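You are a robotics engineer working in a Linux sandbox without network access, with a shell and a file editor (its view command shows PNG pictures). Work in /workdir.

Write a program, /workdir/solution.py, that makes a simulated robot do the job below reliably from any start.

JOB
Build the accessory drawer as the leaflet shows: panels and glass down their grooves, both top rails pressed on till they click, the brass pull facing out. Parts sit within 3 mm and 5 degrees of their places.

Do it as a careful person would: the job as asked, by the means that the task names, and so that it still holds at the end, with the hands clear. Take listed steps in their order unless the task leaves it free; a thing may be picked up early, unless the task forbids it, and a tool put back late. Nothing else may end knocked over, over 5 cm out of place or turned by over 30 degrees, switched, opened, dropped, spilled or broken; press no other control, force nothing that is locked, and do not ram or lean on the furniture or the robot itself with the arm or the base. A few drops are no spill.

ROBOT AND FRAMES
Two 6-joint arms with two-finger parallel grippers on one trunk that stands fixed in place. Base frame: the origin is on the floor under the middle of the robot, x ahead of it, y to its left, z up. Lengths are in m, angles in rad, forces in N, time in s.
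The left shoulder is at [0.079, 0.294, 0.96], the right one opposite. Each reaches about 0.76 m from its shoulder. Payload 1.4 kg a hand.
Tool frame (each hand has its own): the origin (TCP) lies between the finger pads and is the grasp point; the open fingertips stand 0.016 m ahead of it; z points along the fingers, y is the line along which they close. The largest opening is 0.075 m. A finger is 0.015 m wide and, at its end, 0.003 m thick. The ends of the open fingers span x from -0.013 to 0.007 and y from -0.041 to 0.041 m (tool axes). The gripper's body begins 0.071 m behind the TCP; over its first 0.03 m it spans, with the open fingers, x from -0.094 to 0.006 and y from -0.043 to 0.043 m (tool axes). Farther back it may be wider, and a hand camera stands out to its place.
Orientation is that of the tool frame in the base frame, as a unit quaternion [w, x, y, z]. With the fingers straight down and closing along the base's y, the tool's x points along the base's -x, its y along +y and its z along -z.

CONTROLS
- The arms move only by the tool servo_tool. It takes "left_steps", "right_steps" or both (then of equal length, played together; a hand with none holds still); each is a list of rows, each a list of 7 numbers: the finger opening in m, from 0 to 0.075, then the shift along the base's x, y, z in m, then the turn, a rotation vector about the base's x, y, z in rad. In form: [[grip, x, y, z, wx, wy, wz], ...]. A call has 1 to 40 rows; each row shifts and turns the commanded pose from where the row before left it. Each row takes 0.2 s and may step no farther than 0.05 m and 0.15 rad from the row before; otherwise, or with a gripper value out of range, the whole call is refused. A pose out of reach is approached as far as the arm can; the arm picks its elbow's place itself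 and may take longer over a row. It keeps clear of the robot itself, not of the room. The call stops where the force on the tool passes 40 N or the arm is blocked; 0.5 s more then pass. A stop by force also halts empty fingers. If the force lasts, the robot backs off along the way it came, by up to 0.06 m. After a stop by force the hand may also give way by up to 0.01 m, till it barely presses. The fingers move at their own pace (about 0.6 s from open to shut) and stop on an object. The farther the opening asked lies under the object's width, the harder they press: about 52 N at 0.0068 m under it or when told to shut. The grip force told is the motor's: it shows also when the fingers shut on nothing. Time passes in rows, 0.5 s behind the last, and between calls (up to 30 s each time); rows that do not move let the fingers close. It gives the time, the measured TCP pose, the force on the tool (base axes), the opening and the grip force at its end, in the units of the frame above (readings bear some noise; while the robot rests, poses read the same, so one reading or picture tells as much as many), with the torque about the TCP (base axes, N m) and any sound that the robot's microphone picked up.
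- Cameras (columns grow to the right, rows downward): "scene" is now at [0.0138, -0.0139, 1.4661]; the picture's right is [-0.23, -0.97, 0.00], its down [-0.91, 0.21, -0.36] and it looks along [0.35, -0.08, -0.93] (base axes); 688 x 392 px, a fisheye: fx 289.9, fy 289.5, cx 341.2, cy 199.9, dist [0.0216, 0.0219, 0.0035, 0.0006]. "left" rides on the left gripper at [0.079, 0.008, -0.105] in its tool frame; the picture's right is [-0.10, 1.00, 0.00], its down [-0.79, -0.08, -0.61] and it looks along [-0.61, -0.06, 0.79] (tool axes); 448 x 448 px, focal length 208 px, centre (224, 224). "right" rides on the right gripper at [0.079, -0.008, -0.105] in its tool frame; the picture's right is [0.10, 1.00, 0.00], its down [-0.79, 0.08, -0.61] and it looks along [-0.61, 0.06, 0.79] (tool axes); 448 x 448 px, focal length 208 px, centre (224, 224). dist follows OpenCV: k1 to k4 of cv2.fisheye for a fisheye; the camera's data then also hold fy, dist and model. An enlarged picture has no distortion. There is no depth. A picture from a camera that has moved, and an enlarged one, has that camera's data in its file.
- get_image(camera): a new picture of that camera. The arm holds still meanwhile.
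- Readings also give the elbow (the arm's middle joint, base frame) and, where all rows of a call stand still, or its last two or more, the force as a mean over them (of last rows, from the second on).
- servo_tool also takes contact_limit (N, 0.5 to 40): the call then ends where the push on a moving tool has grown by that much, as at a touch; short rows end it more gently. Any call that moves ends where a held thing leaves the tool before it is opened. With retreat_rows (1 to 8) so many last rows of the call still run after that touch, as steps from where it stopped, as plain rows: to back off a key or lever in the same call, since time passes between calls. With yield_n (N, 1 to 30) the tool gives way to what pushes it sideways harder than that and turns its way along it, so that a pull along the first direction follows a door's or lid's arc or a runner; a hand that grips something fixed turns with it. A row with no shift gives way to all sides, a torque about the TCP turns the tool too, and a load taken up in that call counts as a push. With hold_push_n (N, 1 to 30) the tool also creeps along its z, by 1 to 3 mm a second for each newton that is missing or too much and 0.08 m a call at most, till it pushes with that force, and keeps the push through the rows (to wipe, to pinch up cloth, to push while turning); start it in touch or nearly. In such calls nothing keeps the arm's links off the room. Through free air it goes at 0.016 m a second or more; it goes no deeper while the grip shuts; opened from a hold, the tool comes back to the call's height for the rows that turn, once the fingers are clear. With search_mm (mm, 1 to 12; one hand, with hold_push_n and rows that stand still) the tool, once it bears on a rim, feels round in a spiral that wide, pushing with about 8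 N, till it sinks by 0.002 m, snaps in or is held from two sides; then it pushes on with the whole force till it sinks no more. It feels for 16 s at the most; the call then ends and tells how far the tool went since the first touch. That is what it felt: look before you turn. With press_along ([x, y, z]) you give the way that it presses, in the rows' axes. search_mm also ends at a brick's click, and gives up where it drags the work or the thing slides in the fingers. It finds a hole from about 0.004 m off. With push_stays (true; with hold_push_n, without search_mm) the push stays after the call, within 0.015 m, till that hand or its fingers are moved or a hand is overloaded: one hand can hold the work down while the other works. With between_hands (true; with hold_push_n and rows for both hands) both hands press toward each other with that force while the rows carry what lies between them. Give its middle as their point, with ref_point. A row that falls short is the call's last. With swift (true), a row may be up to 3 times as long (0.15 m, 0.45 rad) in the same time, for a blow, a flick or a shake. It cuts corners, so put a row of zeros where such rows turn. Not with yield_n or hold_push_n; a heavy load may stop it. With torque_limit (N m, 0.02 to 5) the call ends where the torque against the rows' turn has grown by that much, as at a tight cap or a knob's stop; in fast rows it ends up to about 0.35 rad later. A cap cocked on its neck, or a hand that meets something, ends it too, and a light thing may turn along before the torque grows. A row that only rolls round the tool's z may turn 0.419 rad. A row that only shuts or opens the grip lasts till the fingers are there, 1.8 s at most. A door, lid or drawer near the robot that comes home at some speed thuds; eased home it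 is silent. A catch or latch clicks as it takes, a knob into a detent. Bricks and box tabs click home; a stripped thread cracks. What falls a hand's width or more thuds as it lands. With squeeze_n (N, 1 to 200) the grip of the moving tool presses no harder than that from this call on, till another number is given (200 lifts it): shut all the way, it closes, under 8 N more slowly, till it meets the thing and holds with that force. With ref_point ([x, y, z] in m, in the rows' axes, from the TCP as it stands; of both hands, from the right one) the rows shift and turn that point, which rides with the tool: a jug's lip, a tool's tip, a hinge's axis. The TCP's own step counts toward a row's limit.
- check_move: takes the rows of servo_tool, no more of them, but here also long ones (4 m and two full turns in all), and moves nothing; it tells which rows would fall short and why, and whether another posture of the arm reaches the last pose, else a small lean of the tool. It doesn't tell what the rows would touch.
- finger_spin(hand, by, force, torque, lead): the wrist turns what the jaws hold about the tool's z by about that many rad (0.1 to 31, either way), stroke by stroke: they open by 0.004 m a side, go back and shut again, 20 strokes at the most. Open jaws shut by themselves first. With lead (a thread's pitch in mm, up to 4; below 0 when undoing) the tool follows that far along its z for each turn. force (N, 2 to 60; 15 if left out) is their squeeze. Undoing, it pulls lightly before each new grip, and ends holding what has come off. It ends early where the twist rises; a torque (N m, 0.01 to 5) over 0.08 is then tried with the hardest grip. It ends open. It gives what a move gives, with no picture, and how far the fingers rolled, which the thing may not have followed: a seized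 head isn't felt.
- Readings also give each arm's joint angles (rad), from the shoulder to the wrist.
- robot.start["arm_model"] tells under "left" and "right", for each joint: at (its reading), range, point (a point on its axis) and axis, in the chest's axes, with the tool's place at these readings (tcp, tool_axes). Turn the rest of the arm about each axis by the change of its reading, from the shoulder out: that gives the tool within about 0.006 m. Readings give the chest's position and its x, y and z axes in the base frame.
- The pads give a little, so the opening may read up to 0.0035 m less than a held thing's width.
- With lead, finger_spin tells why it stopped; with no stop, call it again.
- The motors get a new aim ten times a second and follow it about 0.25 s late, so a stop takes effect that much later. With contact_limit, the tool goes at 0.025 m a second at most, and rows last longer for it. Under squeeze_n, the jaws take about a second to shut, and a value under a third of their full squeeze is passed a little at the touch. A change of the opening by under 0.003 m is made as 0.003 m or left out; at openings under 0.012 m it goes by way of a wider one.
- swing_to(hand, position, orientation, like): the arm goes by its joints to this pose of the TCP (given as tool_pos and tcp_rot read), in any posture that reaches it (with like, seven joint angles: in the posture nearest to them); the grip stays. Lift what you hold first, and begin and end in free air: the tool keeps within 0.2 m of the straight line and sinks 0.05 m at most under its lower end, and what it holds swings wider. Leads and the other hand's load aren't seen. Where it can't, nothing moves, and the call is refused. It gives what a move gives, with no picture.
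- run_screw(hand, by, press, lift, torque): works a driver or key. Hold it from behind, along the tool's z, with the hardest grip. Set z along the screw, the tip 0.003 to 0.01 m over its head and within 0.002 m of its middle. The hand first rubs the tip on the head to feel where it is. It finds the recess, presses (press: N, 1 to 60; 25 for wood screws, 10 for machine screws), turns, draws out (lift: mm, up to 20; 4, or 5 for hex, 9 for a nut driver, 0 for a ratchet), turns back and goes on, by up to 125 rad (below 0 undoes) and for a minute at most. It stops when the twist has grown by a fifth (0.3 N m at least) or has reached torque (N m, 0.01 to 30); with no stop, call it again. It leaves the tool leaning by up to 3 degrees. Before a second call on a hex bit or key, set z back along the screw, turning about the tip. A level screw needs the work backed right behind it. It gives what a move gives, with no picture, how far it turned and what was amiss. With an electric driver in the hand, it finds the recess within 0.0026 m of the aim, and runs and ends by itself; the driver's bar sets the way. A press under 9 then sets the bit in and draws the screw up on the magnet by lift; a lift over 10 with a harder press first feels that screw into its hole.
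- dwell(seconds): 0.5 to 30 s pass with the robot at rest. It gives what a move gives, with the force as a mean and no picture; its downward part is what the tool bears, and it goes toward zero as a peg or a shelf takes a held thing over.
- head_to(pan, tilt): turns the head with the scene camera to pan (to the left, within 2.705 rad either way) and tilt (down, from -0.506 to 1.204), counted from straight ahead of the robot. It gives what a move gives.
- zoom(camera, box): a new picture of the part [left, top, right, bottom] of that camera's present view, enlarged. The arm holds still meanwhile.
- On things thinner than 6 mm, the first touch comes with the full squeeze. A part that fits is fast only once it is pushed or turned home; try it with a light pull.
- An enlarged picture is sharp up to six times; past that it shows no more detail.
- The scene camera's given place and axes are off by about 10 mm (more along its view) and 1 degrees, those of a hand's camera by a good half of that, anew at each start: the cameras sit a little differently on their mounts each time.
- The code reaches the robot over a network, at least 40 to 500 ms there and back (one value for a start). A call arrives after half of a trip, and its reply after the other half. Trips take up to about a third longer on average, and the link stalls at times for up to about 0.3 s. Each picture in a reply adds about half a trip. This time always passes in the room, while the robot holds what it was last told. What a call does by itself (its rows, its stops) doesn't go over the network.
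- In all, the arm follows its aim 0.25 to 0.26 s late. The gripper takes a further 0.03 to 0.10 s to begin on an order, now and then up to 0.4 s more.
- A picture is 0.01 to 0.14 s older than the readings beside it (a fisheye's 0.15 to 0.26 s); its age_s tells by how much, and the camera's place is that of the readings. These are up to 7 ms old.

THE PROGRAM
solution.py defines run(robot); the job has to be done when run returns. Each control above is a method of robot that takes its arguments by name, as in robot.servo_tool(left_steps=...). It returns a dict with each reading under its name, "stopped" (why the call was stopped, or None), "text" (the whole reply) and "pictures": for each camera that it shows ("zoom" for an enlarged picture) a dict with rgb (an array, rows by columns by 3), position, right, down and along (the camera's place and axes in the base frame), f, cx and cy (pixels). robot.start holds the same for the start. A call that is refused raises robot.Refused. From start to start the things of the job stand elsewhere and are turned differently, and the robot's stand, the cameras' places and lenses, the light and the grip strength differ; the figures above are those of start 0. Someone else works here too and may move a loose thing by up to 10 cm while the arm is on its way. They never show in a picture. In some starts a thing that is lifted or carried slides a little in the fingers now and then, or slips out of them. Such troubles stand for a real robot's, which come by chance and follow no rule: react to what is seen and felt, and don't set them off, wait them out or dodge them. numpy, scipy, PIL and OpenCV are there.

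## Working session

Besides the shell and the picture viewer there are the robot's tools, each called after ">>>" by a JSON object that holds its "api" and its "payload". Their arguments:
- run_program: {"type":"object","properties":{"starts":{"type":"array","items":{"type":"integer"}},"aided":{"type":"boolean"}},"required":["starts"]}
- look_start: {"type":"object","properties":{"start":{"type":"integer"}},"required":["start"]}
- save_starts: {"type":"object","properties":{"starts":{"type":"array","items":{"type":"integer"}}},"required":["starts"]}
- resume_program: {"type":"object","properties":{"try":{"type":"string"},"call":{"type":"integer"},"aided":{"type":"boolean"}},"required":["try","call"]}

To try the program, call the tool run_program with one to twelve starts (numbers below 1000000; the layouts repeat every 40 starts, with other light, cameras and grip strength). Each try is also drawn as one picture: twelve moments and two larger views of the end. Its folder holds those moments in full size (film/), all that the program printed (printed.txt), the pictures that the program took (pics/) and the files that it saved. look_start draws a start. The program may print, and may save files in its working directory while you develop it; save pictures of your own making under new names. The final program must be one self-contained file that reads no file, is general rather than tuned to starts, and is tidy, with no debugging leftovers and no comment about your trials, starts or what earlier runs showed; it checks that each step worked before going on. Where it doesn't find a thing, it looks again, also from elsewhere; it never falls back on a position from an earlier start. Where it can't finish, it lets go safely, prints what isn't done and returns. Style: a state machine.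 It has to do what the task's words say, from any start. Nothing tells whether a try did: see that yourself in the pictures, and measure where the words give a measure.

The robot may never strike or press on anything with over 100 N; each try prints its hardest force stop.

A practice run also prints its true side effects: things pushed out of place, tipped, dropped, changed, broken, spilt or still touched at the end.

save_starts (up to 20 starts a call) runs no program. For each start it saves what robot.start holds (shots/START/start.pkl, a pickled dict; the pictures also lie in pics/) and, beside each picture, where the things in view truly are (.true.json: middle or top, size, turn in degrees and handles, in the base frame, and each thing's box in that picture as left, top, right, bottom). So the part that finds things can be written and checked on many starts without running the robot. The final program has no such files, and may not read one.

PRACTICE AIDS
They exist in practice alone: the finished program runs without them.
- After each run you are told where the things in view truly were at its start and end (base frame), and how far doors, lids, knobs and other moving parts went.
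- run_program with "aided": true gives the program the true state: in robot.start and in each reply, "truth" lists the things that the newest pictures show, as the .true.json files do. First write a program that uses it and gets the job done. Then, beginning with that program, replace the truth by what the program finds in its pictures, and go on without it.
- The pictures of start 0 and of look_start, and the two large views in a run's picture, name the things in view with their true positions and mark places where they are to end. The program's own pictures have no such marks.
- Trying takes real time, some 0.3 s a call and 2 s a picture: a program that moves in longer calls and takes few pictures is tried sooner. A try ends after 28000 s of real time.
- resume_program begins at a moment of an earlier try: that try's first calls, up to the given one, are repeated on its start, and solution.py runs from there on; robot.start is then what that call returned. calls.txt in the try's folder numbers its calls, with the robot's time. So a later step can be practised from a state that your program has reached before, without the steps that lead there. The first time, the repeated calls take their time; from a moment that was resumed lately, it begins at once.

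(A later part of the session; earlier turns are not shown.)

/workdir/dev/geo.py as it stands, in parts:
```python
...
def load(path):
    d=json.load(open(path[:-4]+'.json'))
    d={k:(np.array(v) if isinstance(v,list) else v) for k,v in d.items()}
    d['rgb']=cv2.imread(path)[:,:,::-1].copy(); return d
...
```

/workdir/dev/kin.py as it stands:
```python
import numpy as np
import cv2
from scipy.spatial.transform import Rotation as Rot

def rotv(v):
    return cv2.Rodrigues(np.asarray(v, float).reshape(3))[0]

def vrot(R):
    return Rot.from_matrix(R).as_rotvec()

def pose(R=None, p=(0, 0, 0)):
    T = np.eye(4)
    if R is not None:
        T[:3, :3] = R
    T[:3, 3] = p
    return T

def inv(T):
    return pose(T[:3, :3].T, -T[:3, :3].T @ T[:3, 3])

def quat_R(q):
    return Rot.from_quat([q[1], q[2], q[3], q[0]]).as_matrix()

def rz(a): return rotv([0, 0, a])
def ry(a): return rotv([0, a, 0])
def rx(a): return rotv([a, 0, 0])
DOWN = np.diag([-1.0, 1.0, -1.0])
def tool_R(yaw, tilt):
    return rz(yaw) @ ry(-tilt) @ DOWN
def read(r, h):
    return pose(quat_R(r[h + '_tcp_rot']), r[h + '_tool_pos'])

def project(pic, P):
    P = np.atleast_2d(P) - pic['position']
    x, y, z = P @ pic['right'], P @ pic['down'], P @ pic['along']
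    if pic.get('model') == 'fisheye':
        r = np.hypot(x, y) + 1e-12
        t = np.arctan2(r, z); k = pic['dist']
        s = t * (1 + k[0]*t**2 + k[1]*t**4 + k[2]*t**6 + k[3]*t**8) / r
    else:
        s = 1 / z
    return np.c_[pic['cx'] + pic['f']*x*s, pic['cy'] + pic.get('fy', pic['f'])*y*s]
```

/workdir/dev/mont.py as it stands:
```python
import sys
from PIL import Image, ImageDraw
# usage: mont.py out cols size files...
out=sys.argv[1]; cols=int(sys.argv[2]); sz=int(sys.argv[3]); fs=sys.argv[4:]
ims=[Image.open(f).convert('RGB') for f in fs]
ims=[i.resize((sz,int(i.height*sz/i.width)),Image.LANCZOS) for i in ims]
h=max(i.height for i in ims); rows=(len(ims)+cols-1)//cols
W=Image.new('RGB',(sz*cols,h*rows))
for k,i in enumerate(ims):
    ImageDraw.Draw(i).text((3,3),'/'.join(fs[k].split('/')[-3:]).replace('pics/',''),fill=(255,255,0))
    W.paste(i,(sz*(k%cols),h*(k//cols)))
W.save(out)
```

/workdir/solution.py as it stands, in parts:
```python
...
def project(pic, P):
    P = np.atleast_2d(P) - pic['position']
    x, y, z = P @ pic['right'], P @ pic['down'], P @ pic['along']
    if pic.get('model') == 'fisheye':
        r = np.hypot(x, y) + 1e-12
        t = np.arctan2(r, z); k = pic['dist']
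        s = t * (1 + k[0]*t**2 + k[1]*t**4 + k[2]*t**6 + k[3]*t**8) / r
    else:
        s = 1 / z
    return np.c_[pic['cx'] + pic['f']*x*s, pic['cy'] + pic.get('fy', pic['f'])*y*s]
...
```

```bash
mkdir -p /workdir/src; cd /workdir/src; cat > a_geom.py <<'E'
"""Builds the accessory drawer: back, sides, glass, top rails, brass pull.

Every part has an edge model that is fitted to the pictures of the head and hand
cameras. A part is carried to just above its place, steered in by sight from two
sides, lowered, and checked again after the hand has left it.
"""
import cv2
import numpy as np
from scipy.spatial.transform import Rotation

MM = 0.001
DEG = np.pi / 180
HANDS = ('left', 'right')
BOARD_TOP = 0.748


# ---------------------------------------------------------------- poses

def rot(vector):
    return cv2.Rodrigues(np.asarray(vector, float).reshape(3))[0]


def rot_x(angle):
    return rot([angle, 0, 0])


def rot_y(angle):
    return rot([0, angle, 0])


def rot_z(angle):
    return rot([0, 0, angle])


def rotvec(matrix):
    return Rotation.from_matrix(matrix).as_rotvec()


def pose(turn=np.eye(3), place=(0, 0, 0)):
    out = np.eye(4)
    out[:3, :3] = turn
    out[:3, 3] = place
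    return out


def shift(x=0.0, y=0.0, z=0.0):
    return pose(place=(x, y, z))


def flat_pose(x, y, yaw, z=BOARD_TOP):
    return pose(rot_z(yaw), (x, y, z))


def inv(frame):
    return np.linalg.inv(frame)


def from_twist(twist):
    return pose(rot(twist[:3]), twist[3:])


def to_twist(frame):
    return np.r_[rotvec(frame[:3, :3]), frame[:3, 3]]


def between(start, end, share):
    return start @ from_twist(share * to_twist(inv(start) @ end))


def apply(frame, points):
    return points @ np.swapaxes(frame[..., :3, :3], -1, -2) + frame[..., None, :3, 3]


def yaw_of(frame):
    return np.arctan2(frame[..., 1, 0], frame[..., 0, 0])


def wrap(angle):
    return (angle + np.pi) % (2 * np.pi) - np.pi


def norm(vectors):
    return np.linalg.norm(vectors, axis=-1)


def spread(degrees, millimetres):
    """Covariance of a pose from its standard deviations about and along its axes."""
    deviations = np.r_[np.ones(3) * degrees * DEG, np.ones(3) * millimetres * MM]
    return np.diag(deviations ** 2 + 1e-14)


def tool_turn(yaw, lean):
    """Fingers down, leaning by `lean` toward the heading `yaw`."""
    return rot_z(yaw) @ rot_y(np.pi - lean)


# ---------------------------------------------------------------- shapes (in mm)

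def rectangle(x0, x1, y0, y1, z):
    return [(x0, y0, z), (x1, y0, z), (x1, y1, z), (x0, y1, z)]


def block(x0, x1, y0, y1, z0, z1):
    return np.array(rectangle(x0, x1, y0, y1, z0) + rectangle(x0, x1, y0, y1, z1), float)


def chain(points):
    return list(zip(points[:-1], points[1:]))


def loop(points):
    return chain(list(points) + [points[0]])


def prism_lines(near, far):
    return loop(near) + loop(far) + list(zip(near, far))


def block_lines(corners):
    return prism_lines(corners[:4], corners[4:])


def points_along(lines, step):
    """Points on the lines, the lines' directions there, and a rank to thin them by."""
    lines = np.array(lines, float).reshape(-1, 2, 3)
    way = lines[:, 1] - lines[:, 0]
    counts = np.ceil(norm(way) / step).astype(int)
    line = np.repeat(np.arange(len(lines)), counts)
    index = np.arange(len(line))
    share = (index - (np.cumsum(counts) - counts)[line] + 0.5) / counts[line]
    return ((lines[line, 0] + way[line] * share[:, None]) * MM,
            way[line] / norm(way[line])[:, None], index * 0.618034 % 1)


class Shape:
    """Convex blocks that hide and obstruct, and the edges that show in pictures."""
    FACES = np.array([(0, 1, 2), (4, 5, 6), (0, 1, 5), (1, 2, 6), (2, 3, 7), (3, 0, 4)])

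    def __init__(self, blocks, lines=(), tint=None, clear=False, coarse=8):
        self.corners = np.array(blocks, float) * MM
        a, b, c = np.moveaxis(self.corners[:, self.FACES], 2, 0)
        normal = np.cross(b - a, c - a)
        outward = np.sign((normal * (a - self.corners.mean(1, keepdims=True))).sum(2))
        normal *= (outward / norm(normal))[..., None]
        self.planes = np.concatenate([normal, -(normal * a).sum(2, keepdims=True)], 2)
        self.points, self.tangents, self.rank = points_along(lines, 1)
        every = self.corners.reshape(-1, 3)
        ribs = points_along([line for b in blocks for line in block_lines(b)], coarse)[0]
        self.hull = np.unique(np.vstack([ribs, every]).round(4), axis=0)
        self.half = every.max(0)
        self.box = block(*np.c_[every.min(0), every.max(0)].ravel())
        self.tint = tint
        self.clear = clear


GREEN = np.array([-60.0, 60.0, 0.0])
AMBER = np.array([15.0, 0.0, -15.0])
FLOOR_TOP, POST_TOP, PIN_TOP, PANEL_HALF = 16, 88, 97, 35.6


def post_parts(groove):
    """Blocks and lines of a corner post, measured inward from the drawer's corner."""
    side, lead, mouth = 4.4, 1.5, POST_TOP - 5
    blocks = [block(9, 13, 4, 8, POST_TOP, PIN_TOP)]
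    for extra, top in ((0, mouth), (lead, POST_TOP)):
        a, b = side + extra, groove + extra
        blocks += [block(0, 16.4 - extra, 0, 16.4 - extra, 1, top), block(0, 22, 0, 11 - b, 1, top),
                   block(0, 11 - a, 0, 22, 1, top), block(11 + a, 22, 11 + b, 22, 1, top)]
    a, b, core = side + lead, groove + lead, 16.4 - lead
    outline = [(0, 0), (22, 0), (22, 11 - b), (core, 11 - b), (core, core), (11 - a, core), (11 - a, 22), (0, 22)]
    lines = loop([(x, y, POST_TOP) for x, y in outline]) + loop(rectangle(11 + a, 22, 11 + b, 22, POST_TOP))
    lines += [((x, y, FLOOR_TOP), (x, y, POST_TOP)) for x in (0, 22) for y in (0, 22)]
    for s in (-1, 1):
        lines += [((22, 11 + s * groove, FLOOR_TOP), (22, 11 + s * groove, mouth)),
                  ((11 + s * side, 22, FLOOR_TOP), (11 + s * side, 22, mouth))]
    return np.array(blocks), np.array(lines, float)


def drawer_shape():
    blocks = [block(-149.8, 149.8, -109.8, 109.8, 0, FLOOR_TOP - 0.2)]
    lines = loop(blocks[0][4:]) + loop(rectangle(-149.8, 149.8, -109.8, 109.8, 0.7))
    lines += loop(rectangle(-126, 126, -86, 86, FLOOR_TOP + 0.4))
    for sy, groove in ((1, 4.4), (-1, 2.3)):
        for sx in (1, -1):
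            for whole, piece in zip((blocks, lines), post_parts(groove)):
                whole += list(piece * [-sx, -sy, 1] + [150 * sx, 110 * sy, 0])
    return Shape(blocks, lines)


def board_shape():
    fittings = [block(-278, -222, -138, -134, 0, 16)]
    for x, half, places in ((215, 2, (-90, 90)), (280, 4, (-90, 90)), (-215, 4, (-30, 90)), (-280, 4, (-30, 90))):
        fittings += [block(x + s * (half + 0.8), x + s * (half + 6.6), y - 7.8, y + 7.8, 0, 13.6)
                     for y in places for s in (-1, 1)]
    fittings += [block(x - 19.8, x + 19.8, y - 6.8, y + 6.8, 0, 8) for x in (-355, 355) for y in (-60, 60)]
    lines = loop(rectangle(-437.5, 437.5, -167.5, 167.5, 0.2)) + [line for b in fittings for line in block_lines(b)]
    return Shape([block(-440, 440, -170, 170, -8, 0)] + fittings, lines, coarse=50)


def panel_shape(half):
    body = block(-half, half, -4, 4, -PANEL_HALF, PANEL_HALF)
    lines = [line for y in (-4, 4) for s in (-1, 1) for line in (
        ((2 - half, y, s * PANEL_HALF), (half - 2, y, s * PANEL_HALF)),
        ((s * half, y, 2 - PANEL_HALF), (s * half, y, PANEL_HALF - 2)))]
    return Shape([body], lines)


def glass_shape():
    top, notch = PANEL_HALF, PANEL_HALF - 6
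    outline = [(-133, -top), (133, -top), (133, top), (27.5, top),
               (24.5, notch), (-24.5, notch), (-27.5, top), (-133, top)]
    blocks = [block(-133, 133, -2, 2, -top, notch)] + [block(27.5 * s, 133 * s, -2, 2, 0, top) for s in (-1, 1)]
    return Shape(blocks, prism_lines(*([(x, y, z) for x, z in outline] for y in (-2, 2))), GREEN, clear=True)


def rail_shape():
    body = block(-109.9, 109.9, -10.9, 10.9, -5.9, 5.9)
    lines = block_lines(body)
    for x in (-104, 104):
        for z in (-6, 6):
            lines += loop([(x + 3.3 * np.cos(a), 3.3 * np.sin(a), z) for a in np.arange(24) * np.pi / 12]) * 2
    return Shape([body], lines, AMBER)


def pull_shape():
    outline = [(-12.5, -4.7), (-12.5, 9), (12.5, 9), (12.5, -9), (10.9, -9), (9.2, -6.6), (9.2, 5.4),
               (4.6, 5.4), (4.6, -6.6), (2.9, -9), (1.2, -9), (1.2, 5.4), (-9.5, 5.4), (-9.5, -4.7)]
    near, far = ([(x, y, z) for y, z in outline] for x in (-24, 24))
    blocks = [block(-24, 24, y0, y1, z, 9) for y0, y1, z in (
        (-12.5, 12.5, 5.4), (-12.5, -9.5, -4.7), (1.2, 4.6, -6.6), (9.2, 12.5, -6.6), (1.2, 2.9, -9), (10.9, 12.5, -9))]
    return Shape(blocks, loop(near) + loop(far) + list(zip(near[:4], far[:4])), AMBER)


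def finger_shape(side):
    levels = [(16, -6, 3), (-16, -25, 7), (-41, -55, 13.5), (-57, -100, 18), (-72, -100, 18)]
    cuts = [rectangle(back, 6, 0, side * thick, z) for z, back, thick in levels]
    lines = chain([(6, side * thick, z) for z, _, thick in levels[:4]])
    return Shape([np.array(a + b, float) for a, b in chain(cuts)], lines, coarse=12)


def palm_shape():
    return Shape([block(-98, 6, -45, 45, -94, -71), block(-72, -16, -28, 28, -195, -94),
                  block(-16, 82, -14, 14, -128, -117)], coarse=20)


class Body:
    """A frame whose pose is estimated, perhaps riding on another and with a shape."""

    def __init__(self, shape=None, parent=None, frame=np.eye(4)):
        self.shape = shape
        self.parent = parent
        self.expect(frame, spread(0, 0))

    def expect(self, frame, cov):
        """Set what is believed of the pose before the next pictures are fitted."""
        self.local = self.prior = frame
        self.cov = self.prior_cov = cov

    def loosen(self, cov):
        self.expect(self.local, self.cov + cov)

    def attach(self, parent):
        frame = self.world if parent is None else inv(parent.world) @ self.world
        self.parent = parent
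        self.expect(frame, self.cov)

    def rides_on(self, other):
        return self is other or (self.parent is not None and self.parent.rides_on(other))

    @property
    def world(self):
        return self.local if self.parent is None else self.parent.world @ self.local

    @property
    def box(self):
        return apply(self.world, self.shape.box)

    @property
    def planes(self):
        return self.shape.planes @ inv(self.world)


def clearance(points, bodies, enough=0.05):
    """Least distance of each set of points (..., n, 3) from the bodies."""
    flat = points.reshape(-1, 3).astype(np.float32)
    least = np.full(len(flat), enough, np.float32)
    for body in bodies:
        box = body.box
        near = np.flatnonzero(((flat > box.min(0) - enough) & (flat < box.max(0) + enough)).all(1))
        if len(near):
            spots = flat[near].T
            found = least[near]
            for planes in body.planes.astype(np.float32):
                found = np.minimum(found, (planes[:, :3] @ spots + planes[:, 3:]).max(0))
            least[near] = found
    return least.reshape(points.shape[:-1]).min(-1)


E
cat > b_vision.py <<'E'
# ---------------------------------------------------------------- fitting edge models

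def to_pixels(lens, points):
    """Pixel centres of points given in a camera's frame."""
    x, y, z = np.moveaxis(points, -1, 0)
    if lens.get('model') == 'fisheye':
        radius = np.hypot(x, y) + 1e-12
        angle = np.arctan2(radius, z)
        scale = angle * np.polyval([*lens['dist'][::-1], 1], angle ** 2) / radius
    else:
        scale = 1 / np.maximum(z, 1e-3)
    return np.stack([lens['cx'] - 0.5 + lens['f'] * x * scale,
                     lens['cy'] - 0.5 + lens.get('fy', lens['f']) * y * scale], -1)


def told_pose(picture):
    u, _, v = np.linalg.svd(np.c_[picture['right'], picture['down'], picture['along']])
    return pose(u @ v, picture['position'])


def sample(image, pixels):
    pixels = pixels.astype(np.float32)
    return cv2.remap(image, pixels[..., 0], pixels[..., 1], cv2.INTER_LINEAR, borderMode=cv2.BORDER_REPLICATE)


def ray_hits(eye, points, planes, reach=1.0, shrink=0.3 * MM):
    """Whether the rays from the eye through the points enter a block before `reach`."""
    hit = np.zeros(len(points), bool)
    rays = (points - eye).T.astype(np.float32)
    for faces in planes:
        rate = faces[:, :3].astype(np.float32) @ rays + np.float32(1e-12)
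        at = -(faces[:, :3] @ eye + faces[:, 3] + shrink).astype(np.float32)[:, None] / rate
        enter = np.where(rate < 0, at, 0).max(0)
        hit |= enter < np.minimum(np.where(rate > 0, at, reach).min(0), reach)
    return hit


class View:
    """One picture and the camera that took it."""

    def __init__(self, picture, camera):
        self.lens = picture
        self.camera = camera
        self.image = cv2.GaussianBlur(np.asarray(picture['rgb'], np.float32), (0, 0), 0.8)
        self.size = np.array(self.image.shape[1::-1])
        self.slopes = [cv2.Scharr(self.image, -1, dx, 1 - dx) / 32 for dx in (1, 0)]
        lit = self.image[::3, ::3].max(2) < 250
        self.grain = 0.5 + 2 * np.median(np.r_[norm(self.slopes[0][::3, ::3])[lit], 0.5])

    def project(self, points):
        local = apply(inv(self.camera.world), points)
        return to_pixels(self.lens, local), local[..., 2]

    def frames(self, pixels, depth):
        return (depth > 0.03) & (pixels > 3).all(-1) & (pixels < self.size - 4).all(-1)

    def blocks_in_sight(self, bodies):
        found = [np.zeros((0, 6, 4))]
        for body in bodies:
            pixels, depth = self.project(apply(body.world, body.shape.corners))
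            outside = (pixels < 0).all(1).any(1) | (pixels > self.size).all(1).any(1) | (depth < 0).all(1)
            found.append(body.planes[~outside])
        return np.concatenate(found)

    def shows(self, points, bodies):
        """Which of the points are in the picture and not hidden by the bodies."""
        seen = self.frames(*self.project(points))
        seen[seen] = ~ray_hits(self.camera.world[:3, 3], points[seen], self.blocks_in_sight(bodies))
        return seen

    def edge_points(self, body, scenery, step, most):
        """Visible points on a body's edges: place, pixel, normal in the picture."""
        frame = body.world
        points = apply(frame, body.shape.points)
        pixels, depth = self.project(points)
        along = self.project(points + body.shape.tangents @ frame[:3, :3].T * MM)[0] - pixels
        density = np.minimum(norm(along) / step, 1) * self.frames(pixels, depth)
        keep = body.shape.rank < density * min(1, 2 * most / (density.sum() + 1))
        keep[keep] = self.shows(points[keep], [b for b in scenery if b is not body and not b.shape.clear] + [body])
        along = along[keep] / norm(along[keep])[:, None]
        return points[keep], pixels[keep], along[:, ::-1] * [-1, 1]

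    def edges_near(self, body, pixels, normals, reach, count):
        """Offsets along each normal at which the picture has an edge, and how well each suits."""
        steps = np.arange(-np.ceil(reach.max()) - 3, np.ceil(reach.max()) + 4)
        tangents = normals[:, ::-1] * [1, -1]
        line = pixels[:, None] + normals[:, None] * steps[:, None]
        gx, gy = (sum(sample(slope, line + k * tangents[:, None]) for k in (-2, 0, 2)) / 3 for slope in self.slopes)
        nx, ny = normals.T.astype(np.float32)[..., None, None]
        across, lengthwise = norm(gx * nx + gy * ny), norm(gx * ny - gy * nx)[:, 3:-3]
        before, peak, after = across[:, 2:-4], across[:, 3:-3], across[:, 4:-2]
        weight = peak ** 2 / (peak ** 2 + self.grain ** 2 + 6 * lengthwise ** 2)
        weight *= (peak >= before) & (peak > after) & (weight > 0.3) & (abs(steps[3:-3]) <= reach[:, None])
        if body.shape.tint is not None:
            colour = sample(self.image, line)
            tint = colour @ body.shape.tint / (colour.sum(2) + 30)
            inward = self.covers(body, pixels + 3 * normals) * 1.0 - self.covers(body, pixels - 3 * normals)
            weight = weight * (0.65 + 0.55 * np.tanh((tint[:, 6:] - tint[:, :-6]) * inward[:, None]))
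        offset = steps[3:-3] + 0.5 * (before - after) / np.minimum(before - 2 * peak + after, -1e-3)
        best = np.argsort(-weight, 1)[:, :count]
        return np.take_along_axis(offset, best, 1), np.take_along_axis(weight, best, 1)

    def covers(self, body, pixels):
        lens, frame = self.lens, self.camera.world
        rays = np.c_[(pixels + 0.5 - [lens['cx'], lens['cy']]) / lens['f'], np.ones(len(pixels))]
        return ray_hits(frame[:3, 3], apply(frame, rays), body.planes, 5.0, 0.0)


class Fit:
    """Moves uncertain poses until the edges of the bodies lie on those in the views."""
    TRUST = 0.15

    def __init__(self, views, bodies, unknowns, scenery):
        self.views, self.bodies, self.unknowns, self.scenery = views, bodies, unknowns, scenery
        self.roots = [np.linalg.cholesky(u.prior_cov) for u in unknowns]
        self.random = np.random.default_rng(0)
        self.labels = np.zeros((0, 2), int)
        self.matched = np.zeros(0)

    def search(self, width=1.0):
        for scale in (width, width / 4):
            self.improve(scale)
        return self.refine()

    def refine(self):
        for _ in range(2):
            self.improve(0.0)
        return self

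    def support(self, body=None, views=None):
        """Share of the edge points that found an edge, and their number."""
        chosen = np.isin(self.labels[:, 0], [self.views.index(v) for v in views or self.views])
        if body is not None:
            chosen &= self.labels[:, 1] == self.bodies.index(body)
        return self.matched[chosen].sum() / (chosen.sum() + 3), int(chosen.sum())

    def measure(self, view, body, width):
        points, pixels, normals = view.edge_points(body, self.scenery, *((7, 150) if width else (4, 400)))
        if not len(points):
            return None
        frame = view.camera.world
        local = apply(inv(frame), points)
        zoom = view.lens['f'] / local[:, 2]
        rate = np.c_[normals, -(normals * local[:, :2]).sum(1) / local[:, 2]] * zoom[:, None] @ frame[:3, :3].T
        columns = []
        for unknown, root in zip(self.unknowns, self.roots):
            sign = body.rides_on(unknown) * 1.0 - view.camera.rides_on(unknown)
            pull = rate @ unknown.world[:3, :3]
            columns.append(sign * np.c_[np.cross(apply(inv(unknown.world), points), pull), pull] @ root)
        slope = np.hstack(columns)
        slack = np.hypot(0.7, 0.15 * MM * zoom)
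        reach = np.minimum(3 * width * norm(slope) + 4 * slack, 150)
        return (slope, slack, *view.edges_near(body, pixels, normals, reach, 6 if width else 2))

    def improve(self, width):
        found = {(v, b): self.measure(view, body, width)
                 for v, view in enumerate(self.views) for b, body in enumerate(self.bodies)}
        found = {label: rows for label, rows in found.items() if rows is not None}
        if not found:
            self.labels, self.matched = np.zeros((0, 2), int), np.zeros(0)
            return
        self.labels = np.repeat(list(found), [len(rows[0]) for rows in found.values()], 0)
        slope, slack, offset, weight = (np.concatenate(column).astype(np.float32) for column in zip(*found.values()))
        offset, weight = offset.T[:, None].copy(), weight.T[:, None].copy()
        moved = np.concatenate([np.linalg.solve(root, to_twist(inv(u.prior) @ u.local))
                                for u, root in zip(self.unknowns, self.roots)])
        size = len(moved)

        def closeness(guesses, blur, rows=slice(None)):
            scale = np.hypot(slack[rows], np.float32(blur * width) * norm(slope[rows]))
            miss = (offset[..., rows] - guesses.astype(np.float32) @ slope[rows].T) / scale
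            return 1 / (1 + miss * miss), miss, scale

        def best_of(guesses, blur, count, stride=1):
            rows = slice(None, None, stride)
            score = (weight[..., rows] * closeness(guesses, blur, rows)[0]).max(0).sum(1) * stride
            return guesses[np.argsort(((guesses + moved) ** 2).sum(1) - 4 * self.TRUST * score)[:count]]

        guesses = np.zeros((1, size))
        if width:
            tries = self.random.normal(size=(3000, size)) * width * self.random.uniform(0.4, 1.4, (3000, 1))
            guesses = np.vstack([guesses, best_of(tries, 0.15, 60, len(slope) // 200 + 1)])
        exact = slope.astype(float)
        products = (exact[:, :, None] * exact[:, None]).reshape(len(slope), -1)
        for blur, count in ((0.2, 61), (0.15, 61), (0.1, 40), (0.07, 24), (0.05, 16), (0.03, 12), (0.02, 8), (0.01, 1)):
            close, miss, scale = closeness(guesses, blur)
            pull = self.TRUST * weight * close * close
            stiffness = ((pull.sum(0) / scale ** 2) @ products).reshape(-1, size, size) + np.eye(size)
            force = ((pull * miss).sum(0) / scale) @ exact - guesses - moved
            guesses = best_of(guesses + np.linalg.solve(stiffness, force[..., None])[..., 0], blur, count)
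        self.matched = ((abs(closeness(guesses, 0)[1]) < 1.6) & (weight > 0.2)).any(0)[0]
        cov = np.linalg.inv(stiffness[0])
        for k, (unknown, root) in enumerate(zip(self.unknowns, self.roots)):
            own = slice(6 * k, 6 * k + 6)
            unknown.local = unknown.prior @ from_twist(root @ (moved + guesses[0])[own])
            unknown.cov = root @ cov[own, own] @ root.T


class Plan:
    """Pictures laid onto a level plane, to search a whole area for an outline."""

    def __init__(self, views, height, area, cell):
        self.xs, self.ys = (np.arange(low, high, cell) for low, high in area)
        self.cell = cell
        grid = np.stack(np.meshgrid(self.xs, self.ys, [height], indexing='ij'), -1)[:, :, 0]
        self.colour = np.zeros(grid.shape, np.float32)
        self.slopes = np.zeros((2, *grid.shape), np.float32)
        inside = np.full(grid.shape[:2], 3.0)
        for view in views:
            pixels, depth = view.project(grid)
            blur = max(0.3, 0.4 * cell * view.lens['f'] / np.median(depth))
            colour = sample(cv2.GaussianBlur(view.image, (0, 0), blur), pixels)
            border = np.minimum(pixels, view.size - pixels).min(2)
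            better = (border > inside) & (depth > 0)
            inside[better], self.colour[better] = border[better], colour[better]
            for axis in (0, 1):
                self.slopes[axis][better] = cv2.Scharr(np.log(colour + 20), -1, axis, 1 - axis)[better] / 32

    def edge_maps(self, tint):
        """For sixteen outward directions, how much each cell looks like such a border."""
        maps = []
        for angle in np.arange(16) * np.pi / 8:
            across = self.slopes[0] * np.cos(angle) + self.slopes[1] * np.sin(angle)
            lengthwise = norm(self.slopes[1] * np.cos(angle) - self.slopes[0] * np.sin(angle))
            edge = norm(across) ** 2 / (norm(across) ** 2 + 0.05 ** 2 + 6 * lengthwise ** 2)
            edge *= 0.6 - 0.4 * np.tanh(across @ tint)
            maps.append(cv2.GaussianBlur(edge.astype(np.float32), (0, 0), 0.7))
        return maps

    def find(self, half, tint, yaws, count, marks=()):
        """Best places (x, y, yaw) of a rectangle; marks are (point, map) pairs that add to its score."""
        points, tangents, _ = points_along(loop(rectangle(-half[0], half[0], -half[1], half[1], 0)), sum(half) / 14)
        outward = np.arctan2(-tangents[:, 0], tangents[:, 1])
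        pad = int(np.hypot(*half) * MM / self.cell) + 12
        maps = [np.pad(m / len(points), pad) for m in self.edge_maps(tint)]
        marks = [(np.r_[point, 0] * MM, np.pad(m, pad)) for point, m in marks]
        rows, columns = self.colour.shape[:2]
        best, best_yaw = np.zeros((2, rows, columns), np.float32)
        for yaw in yaws:
            bins = np.round((outward + yaw) * 8 / np.pi).astype(int) % 16
            score, turn = np.zeros((rows, columns), np.float32), rot_z(yaw)
            for point, layer in [(p, maps[b]) for p, b in zip(points, bins)] + marks:
                i, j = np.round((turn @ point)[:2] / self.cell).astype(int) + pad
                score += layer[i:i + rows, j:j + columns]
            best_yaw[score > best] = yaw
            best = np.maximum(best, score)
        places = []
        for _ in range(count):
            i, j = np.unravel_index(best.argmax(), best.shape)
            places.append((self.xs[i], self.ys[j], best_yaw[i, j]))
            cv2.circle(best, (int(j), int(i)), int(0.02 / self.cell), 0, -1)
        return places


E
cat > c_arm.py <<'E'
# ---------------------------------------------------------------- arms

class Arm:
    """Kinematics of one arm, and how its true pose differs from its readings."""
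    JOINTS = [0, 1, 3, 4, 5, 6]
    DRIFT = spread(0.7, 2.0)

    def __init__(self, name, start):
        self.name = name
        self.side = 1 if name == 'left' else -1
        self.measure_links(start['arm_model'][name], np.array(start['chest position']))
        self.hand = Body(palm_shape())
        self.fingers = [Body(finger_shape(s), self.hand) for s in (1, -1)]
        self.lens = start['pictures'][name]
        self.camera = Body(Shape([block(-12, 12, -12, 12, -26, -2)], coarse=12), self.hand)
        self.camera.expect(inv(self.told(start)) @ told_pose(self.lens), spread(0.6, 4))
        sizes = zip(self.lengths / MM, (45, 38, 40), (45, 38, 90))
        self.links = [Body(Shape([block(-back, half, -half, half, -30, length + 35)], coarse=40))
                      for length, half, back in sizes]
        self.bodies = [self.hand, self.camera] + self.fingers + self.links
        self.error = np.zeros(24)
        self.error_cov = np.diag(np.r_[(np.array([0.5, 0.6, 0.6, 1.5, 1.5, 2.0]) * DEG) ** 2,
                                       np.diag(spread(0.4, [6, 6, 1])), np.diag(spread(1.5, 3)), np.diag(self.DRIFT)])
        self.angles = self.solve(self.told(start))
        self.command = self.told(start)
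        self.grip = 0.075
        self.update(start)

    def measure_links(self, model, chest):
        points, axes = np.array(model['point']) + chest, np.array(model['axis'])
        tool = pose(np.array(model['tool_axes']).T, model['tcp'] + chest)
        wrist = points[6] + axes[6] * ((points[5] - points[6]) @ axes[6])
        self.base = np.r_[points[0, :2], points[1, 2]]
        self.shoulder = norm(points[1, :2] - points[0, :2])
        self.lengths = norm(np.diff([points[1], points[3], points[4], wrist], axis=0))
        self.wrist = apply(inv(tool), wrist[None])[0]
        angles = self.solve(tool)
        signs = np.sign((axes[self.JOINTS] * self.jacobian(angles)[:3].T).sum(1))
        room = (np.array(model['range']) - np.array(model['at'])[:, None])[self.JOINTS]
        self.limits = np.sort(angles[:, None] + signs[:, None] * room, 1)
        self.limits[2, 0] = 0.3

    def told(self, reading):
        w, x, y, z = reading[self.name + '_tcp_rot']
        return pose(Rotation.from_quat([x, y, z, w]).as_matrix(), reading[self.name + '_tool_pos'])

    def solve(self, tools):
        """Joint angles that give these tool poses."""
        turn = tools[..., :3, :3]
        x, y, z = np.moveaxis(tools[..., :3, 3] + turn @ self.wrist - self.base, -1, 0)
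        heading = np.arctan2(y, x)
        c, s = np.cos(heading), np.sin(heading)
        across = c[..., None] * turn[..., 1, :] - s[..., None] * turn[..., 0, :]
        pitch = np.arctan2(c * turn[..., 0, 2] + s * turn[..., 1, 2], turn[..., 2, 2]) % (2 * np.pi)
        upper, fore, last = self.lengths
        out, up = np.hypot(x, y) - self.shoulder - last * np.sin(pitch), z - last * np.cos(pitch)
        elbow = np.arccos(np.clip((out ** 2 + up ** 2 - upper ** 2 - fore ** 2) / (2 * upper * fore), -1, 1))
        shoulder = np.arctan2(out, up) - np.arctan2(fore * np.sin(elbow), upper + fore * np.cos(elbow))
        return np.stack([heading, shoulder, elbow, pitch - shoulder - elbow,
                         -np.arcsin(np.clip(across[..., 2], -1, 1)), np.arctan2(across[..., 0], across[..., 1])], -1)

    def joint_frames(self, angles):
        """Frames of the six joints and of the tool."""
        steps = [pose(rot_z(angles[0]), self.base), pose(rot_y(angles[1]), (self.shoulder, 0, 0)),
                 pose(rot_y(angles[2]), (0, 0, self.lengths[0])), pose(rot_y(angles[3]), (0, 0, self.lengths[1])),
                 pose(rot_x(angles[4]), (0, 0, self.lengths[2])), pose(rot_z(angles[5])), shift(*-self.wrist)]
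        frames = steps[:1]
        for step in steps[1:]:
            frames.append(frames[-1] @ step)
        return np.array(frames)

    def jacobian(self, angles):
        """Turn and shift of the tool, in base axes, for each joint."""
        frames = self.joint_frames(angles)
        axes = frames[range(6), :3, [2, 1, 1, 1, 0, 2]]
        return np.vstack([axes.T, np.cross(axes, frames[6, :3, 3] - frames[:6, :3, 3]).T])

    def room(self, angles):
        """How far the joints are from their ends."""
        return np.minimum(angles - self.limits[:, 0], self.limits[:, 1] - angles).min(-1)

    def error_map(self, tool):
        """How joint, base, tool and passing errors displace the tool, in its own axes."""
        base = np.eye(6)
        base[3:, :3] = np.cross(np.eye(3), tool[:3, 3] - [0.4, 0, BOARD_TOP]).T
        to_tool = np.kron(np.eye(2), tool[:3, :3].T)
        return np.hstack([to_tool @ self.jacobian(self.solve(tool)), to_tool @ base, np.eye(6), np.eye(6)])

    def correction(self, tool):
        return from_twist(self.error_map(tool) @ self.error)

    def reading_for(self, tool):
        """The reading at which the hand truly is at this pose."""
        return tool @ inv(self.correction(tool @ inv(self.correction(tool))))

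    def update(self, reading):
        self.tool = self.told(reading)
        self.opening = reading[self.name + '_opening']
        self.force = np.array(reading.get(self.name + '_mean force', reading[self.name + '_contact_force']))
        before, self.angles = self.angles, self.solve(self.tool)
        kept = np.r_[np.ones(18), np.full(6, np.exp(-norm(self.angles - before) / 0.5))]
        self.error = self.error * kept
        self.error_cov = self.error_cov * np.outer(kept, kept)
        self.error_cov[18:, 18:] += self.DRIFT * (1.001 - kept[-1] ** 2)
        for finger, s in zip(self.fingers, (1, -1)):
            finger.local = shift(y=s * self.opening / 2)
        for link, frame in zip(self.links, self.joint_frames(self.angles)[1:]):
            link.local = frame
        self.predict()

    def predict(self):
        effect = self.error_map(self.tool)
        self.hand.expect(self.tool @ self.correction(self.tool), effect @ self.error_cov @ effect.T)

    def learn(self):
        """Take the hand's fitted pose into the error model."""
        hand = self.hand
        gain = self.error_cov @ self.error_map(self.tool).T @ inv(hand.prior_cov)
        self.error = self.error + gain @ (to_twist(inv(self.tool) @ hand.local) - to_twist(inv(self.tool) @ hand.prior))
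        self.error_cov = self.error_cov + gain @ (hand.cov - hand.prior_cov) @ gain.T
        self.error_cov = (self.error_cov + self.error_cov.T) / 2
        self.error_cov[18:, 18:] += 0.02 * self.DRIFT
        self.predict()

    def hull(self, opening):
        """Points on the gripper, in the tool's frame."""
        return np.vstack([f.shape.hull + [0, s * opening / 2, 0] for f, s in zip(self.fingers, (1, -1))]
                         + [self.hand.shape.hull, apply(self.camera.local, self.camera.shape.hull)])

    @property
    def rest_angles(self):
        return np.array([1.25 * self.side, -0.35, 1.85, 1.2, 0.0, 0.0])


def rows_through(frames, grip, speed):
    """Servo rows that lead through the poses, starting and ending gently."""
    frames = np.array(frames)
    turns = Rotation.from_matrix(frames[:, :3, :3])
    steps = np.maximum(norm(np.diff(frames[:, :3, 3], axis=0)), (turns[1:] * turns[:-1].inv()).magnitude() / 3)
    marks = np.r_[0, np.cumsum(steps + 1e-9)]
    count = int(marks[-1] / (0.2 * speed)) + (4 if marks[-1] > 0.1 * speed else 2)
    pace = np.minimum(np.minimum(np.arange(count) + 1, count - np.arange(count)), 3)
    rows, last = [], frames[0]
    for at in np.interp(np.cumsum(pace) / pace.sum() * marks[-1], marks, np.arange(len(marks))):
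        k = min(int(at), len(frames) - 2)
        frame = between(frames[k], frames[k + 1], at - k)
        rows.append([float(v) for v in (grip, *(frame - last)[:3, 3], *rotvec(frame[:3, :3] @ last[:3, :3].T))])
        last = frame
    return rows


E
cat > ../dev/e4.py <<'E'
def run(robot):
    import pickle
    arms={h:Arm(h,robot.start) for h in HANDS}
    out={'start':robot.start}
    def z(cam,box): return robot.zoom(camera=cam,box=box)
    out['f0']={h:z(h,[110,130,340,360]) for h in HANDS}
    rows={h:rows_through([a.joint_frames(a.angles+(a.rest_angles-a.angles)*t)[-1] for t in np.linspace(0,1,20)],0.04,0.22) for h,a in arms.items()}
    n=max(map(len,rows.values()))
    r=robot.servo_tool(**{h+'_steps':v+[[0.04,0,0,0,0,0,0]]*(n-len(v)) for h,v in rows.items()})
    out['park']=r=robot.head_to(pan=0,tilt=1.06)
    out['f1']={h:z(h,[140,150,310,320]) for h in HANDS}
    out['wide']=robot.get_image(camera='scene')
    out['zooms']=[z('scene',[x,110,x+170,280]) for x in (130,260,390)]
    pickle.dump(out,open('survey.pkl','wb'))
E
cd ..; cat src/a_geom.py src/b_vision.py src/c_arm.py dev/e4.py > solution.py; python3 -c "
from solution import *
import pickle
S=pickle.load(open('shots/0/start.pkl','rb'))
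for h in HANDS:
    a=Arm(h,S); print(a.limits.round(2).tolist(), abs(a.joint_frames(a.angles)[-1]-a.tool).max(), a.joint_frames(a.rest_angles)[:,:3,3].round(3).tolist(), len(a.hull(0.03)))
for f in (drawer_shape,board_shape,glass_shape,rail_shape,pull_shape): s=f(); print(len(s.points),len(s.hull),len(s.planes))
"
```

```text
[[-3.02, 2.58], [-1.54, 2.06], [0.3, 2.81], [-1.3, 1.78], [-1.54, 1.54], [-2.06, 2.06]] 5.282232984349378e-16 [[0.06, 0.3, 0.96], [0.066, 0.319, 0.96], [0.038, 0.233, 1.208], [0.117, 0.472, 1.226], [0.127, 0.502, 1.159], [0.127, 0.502, 1.159], [0.137, 0.532, 0.99]] 468
[[-2.58, 3.02], [-1.54, 2.06], [0.3, 2.81], [-1.3, 1.78], [-1.54, 1.54], [-2.06, 2.06]] 3.3306690738754696e-16 [[0.06, -0.3, 0.96], [0.066, -0.319, 0.96], [0.038, -0.233, 1.208], [0.117, -0.472, 1.226], [0.127, -0.502, 1.159], [0.127, -0.502, 1.159], [0.137, -0.532, 0.99]] 468
5624 2272 37
6020 536 22
1402 360 3
1208 140 1
464 246 6
```

>>> {"api": "run_program", "payload": {"starts": [0,7,14,38], "aided": true}}

```text
start 0: the program ran to its end; ended at 9 s after 10 calls; force stops 0; side effects: none; picture: runs/008_start0/film.png
truly, at the start (base frame, m): drawer floor middle [0.565, 0.002, 0.796], turned -85.0 degrees; side panel middle [0.561, 0.221, 0.784], turned -91.0 degrees; side panel middle [0.562, 0.286, 0.784], turned -91.0 degrees; back panel middle [0.526, -0.273, 0.784], turned -1.0 degrees; glass pane middle [0.526, -0.208, 0.784], turned -1.0 degrees; brass pull middle [0.368, 0.165, 0.756], turned 153.0 degrees; top rail middle [0.587, 0.441, 0.754], turned -157.0 degrees; top rail middle [0.532, -0.431, 0.754], turned 68.0 degrees; grey work board middle [0.529, 0.007, 0.752], turned -91.0 degrees
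truly, at the end (base frame, m): drawer floor middle [0.565, 0.002, 0.796], turned -85.0 degrees; side panel middle [0.561, 0.221, 0.784], turned -91.0 degrees; side panel middle [0.562, 0.286, 0.784], turned -91.0 degrees; back panel middle [0.526, -0.273, 0.784], turned -1.0 degrees; glass pane middle [0.526, -0.208, 0.784], turned -1.0 degrees; brass pull middle [0.368, 0.165, 0.756], turned 153.0 degrees; top rail middle [0.587, 0.441, 0.754], turned -157.0 degrees; top rail middle [0.532, -0.431, 0.754], turned 68.0 degrees

start 7: the program ran to its end; ended at 12 s after 10 calls; force stops 0; side effects: none; picture: runs/008_start7/film.png
truly, at the start (base frame, m): drawer floor middle [0.455, -0.059, 0.796], turned -179.0 degrees; side panel middle [0.469, 0.13, 0.784], turned -90.0 degrees; side panel middle [0.468, 0.195, 0.784], turned -90.0 degrees; back panel middle [0.442, -0.365, 0.784], turned 0.0 degrees; glass pane middle [0.441, -0.3, 0.784], turned 0.0 degrees; brass pull middle [0.288, 0.243, 0.756], turned -69.0 degrees; top rail middle [0.438, 0.27, 0.762], turned -90.0 degrees; top rail middle [0.401, -0.491, 0.758], turned 47.0 degrees; grey work board middle [0.44, -0.085, 0.752], turned -90.0 degrees
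truly, at the end (base frame, m): drawer floor middle [0.455, -0.059, 0.796], turned -179.0 degrees; side panel middle [0.469, 0.13, 0.784], turned -90.0 degrees; side panel middle [0.468, 0.195, 0.784], turned -90.0 degrees; back panel middle [0.442, -0.365, 0.784], turned 0.0 degrees; glass pane middle [0.441, -0.3, 0.784], turned 0.0 degrees; brass pull middle [0.288, 0.243, 0.756], turned -69.0 degrees; top rail middle [0.438, 0.27, 0.762], turned -90.0 degrees; top rail middle [0.401, -0.491, 0.758], turned 47.0 degrees

start 14: the program ran to its end; ended at 7 s after 10 calls; force stops 0; side effects: none; picture: runs/008_start14/film.png
truly, at the start (base frame, m): drawer floor middle [0.468, -0.217, 0.796], turned -77.0 degrees; side panel middle [0.451, 0.02, 0.784], turned -89.0 degrees; side panel middle [0.45, 0.085, 0.784], turned -89.0 degrees; back panel middle [0.433, -0.475, 0.784], turned 1.0 degrees; glass pane middle [0.431, -0.41, 0.784], turned 1.0 degrees; brass pull middle [0.299, 0.096, 0.756], turned -175.0 degrees; top rail middle [0.501, 0.209, 0.754], turned -76.0 degrees; top rail middle [0.355, -0.58, 0.759], turned -85.0 degrees; grey work board middle [0.426, -0.195, 0.752], turned -89.0 degrees; white lounge t-shirt middle [0.738, -0.283, 0.784], its own corners (two of the hem, then the upper outer ends) [[0.832, -0.275, 0.743], [0.728, -0.301, 0.742], [0.819, -0.154, 0.752], [0.807, -0.342, 0.741]], the middle of its top edge [0.628, -0.251, 0.745], 12% lying open
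truly, at the end (base frame, m): drawer floor middle [0.468, -0.217, 0.796], turned -77.0 degrees; side panel middle [0.451, 0.02, 0.784], turned -89.0 degrees; side panel middle [0.45, 0.085, 0.784], turned -89.0 degrees; back panel middle [0.433, -0.475, 0.784], turned 1.0 degrees; glass pane middle [0.431, -0.41, 0.784], turned 1.0 degrees; brass pull middle [0.299, 0.096, 0.756], turned -175.0 degrees; top rail middle [0.501, 0.209, 0.754], turned -76.0 degrees; top rail middle [0.355, -0.58, 0.759], turned -85.0 degrees

start 38: the program ran to its end; ended at 6 s after 10 calls; force stops 0; side effects: none; picture: runs/008_start38/film.png
truly, at the start (base frame, m): drawer floor middle [0.403, -0.041, 0.796], turned 9.0 degrees; side panel middle [0.408, 0.125, 0.784], turned -89.0 degrees; side panel middle [0.408, 0.19, 0.784], turned -89.0 degrees; back panel middle [0.383, -0.37, 0.784], turned 1.0 degrees; glass pane middle [0.383, -0.305, 0.784], turned 1.0 degrees; brass pull middle [0.26, 0.261, 0.756], turned 98.0 degrees; top rail middle [0.402, 0.368, 0.746], turned -89.0 degrees; grey work board middle [0.381, -0.09, 0.752], turned -89.0 degrees; white lounge t-shirt middle [0.688, -0.183, 0.784], its own corners (two of the hem, then the upper outer ends) [[0.782, -0.175, 0.743], [0.678, -0.201, 0.742], [0.769, -0.054, 0.752], [0.757, -0.242, 0.741]], the middle of its top edge [0.578, -0.151, 0.745], 12% lying open
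truly, at the end (base frame, m): drawer floor middle [0.403, -0.041, 0.796], turned 9.0 degrees; side panel middle [0.408, 0.125, 0.784], turned -89.0 degrees; side panel middle [0.408, 0.19, 0.784], turned -89.0 degrees; back panel middle [0.383, -0.37, 0.784], turned 1.0 degrees; glass pane middle [0.383, -0.305, 0.784], turned 1.0 degrees; brass pull middle [0.26, 0.261, 0.756], turned 98.0 degrees; top rail middle [0.402, 0.368, 0.746], turned -89.0 degrees; top rail middle [0.314, -0.507, 0.754], turned 84.0 degrees
```

```bash
cd /workdir; ls runs; ls runs/008*/ runs/008*/pics
```

```text
002_start0
004_start2
005_start2
006_start2
007_start2
008_start0
008_start14
008_start38
008_start7
runs/008_start0/:
calls.txt
film
film.png
pics
printed.txt
solution.py
survey.pkl

runs/008_start0/pics:
000_left.json
000_left.png
000_right.json
000_right.png
000_scene.json
000_scene.png
001_zoom.json
001_zoom.png
002_zoom.json
002_zoom.png
006_zoom.json
006_zoom.png
007_zoom.json
007_zoom.png
008_scene.json
008_scene.png
009_zoom.json
009_zoom.png
010_zoom.json
010_zoom.png
011_zoom.json
011_zoom.png

runs/008_start14/:
calls.txt
film
film.png
pics
printed.txt
solution.py
survey.pkl

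runs/008_start14/pics:
000_left.json
000_left.png
000_right.json
000_right.png
000_scene.json
000_scene.png
001_zoom.json
001_zoom.png
002_zoom.json
002_zoom.png
006_zoom.json
006_zoom.png
007_zoom.json
007_zoom.png
008_scene.json
008_scene.png
009_zoom.json
009_zoom.png
010_zoom.json
010_zoom.png
011_zoom.json
011_zoom.png

runs/008_start38/:
calls.txt
film
film.png
pics
printed.txt
solution.py
survey.pkl

runs/008_start38/pics:
000_left.json
000_left.png
000_right.json
000_right.png
000_scene.json
000_scene.png
001_zoom.json
001_zoom.png
002_zoom.json
002_zoom.png
006_zoom.json
006_zoom.png
007_zoom.json
007_zoom.png
008_scene.json
008_scene.png
009_zoom.json
009_zoom.png
010_zoom.json
010_zoom.png
011_zoom.json
011_zoom.png

runs/008_start7/:
calls.txt
film
film.png
pics
printed.txt
solution.py
survey.pkl

runs/008_start7/pics:
000_left.json
000_left.png
000_right.json
000_right.png
000_scene.json
000_scene.png
001_zoom.json
001_zoom.png
002_zoom.json
002_zoom.png
006_zoom.json
006_zoom.png
007_zoom.json
007_zoom.png
008_scene.json
008_scene.png
009_zoom.json
009_zoom.png
010_zoom.json
010_zoom.png
011_zoom.json
011_zoom.png
```

```bash
cd /workdir
python3 dev/mont.py /tmp/a.png 4 450 $(for s in 7 14 38; do for k in 006 009 010 011; do echo runs/008_start$s/pics/${k}_zoom.png; done; done)
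```

```text
(no output)
```

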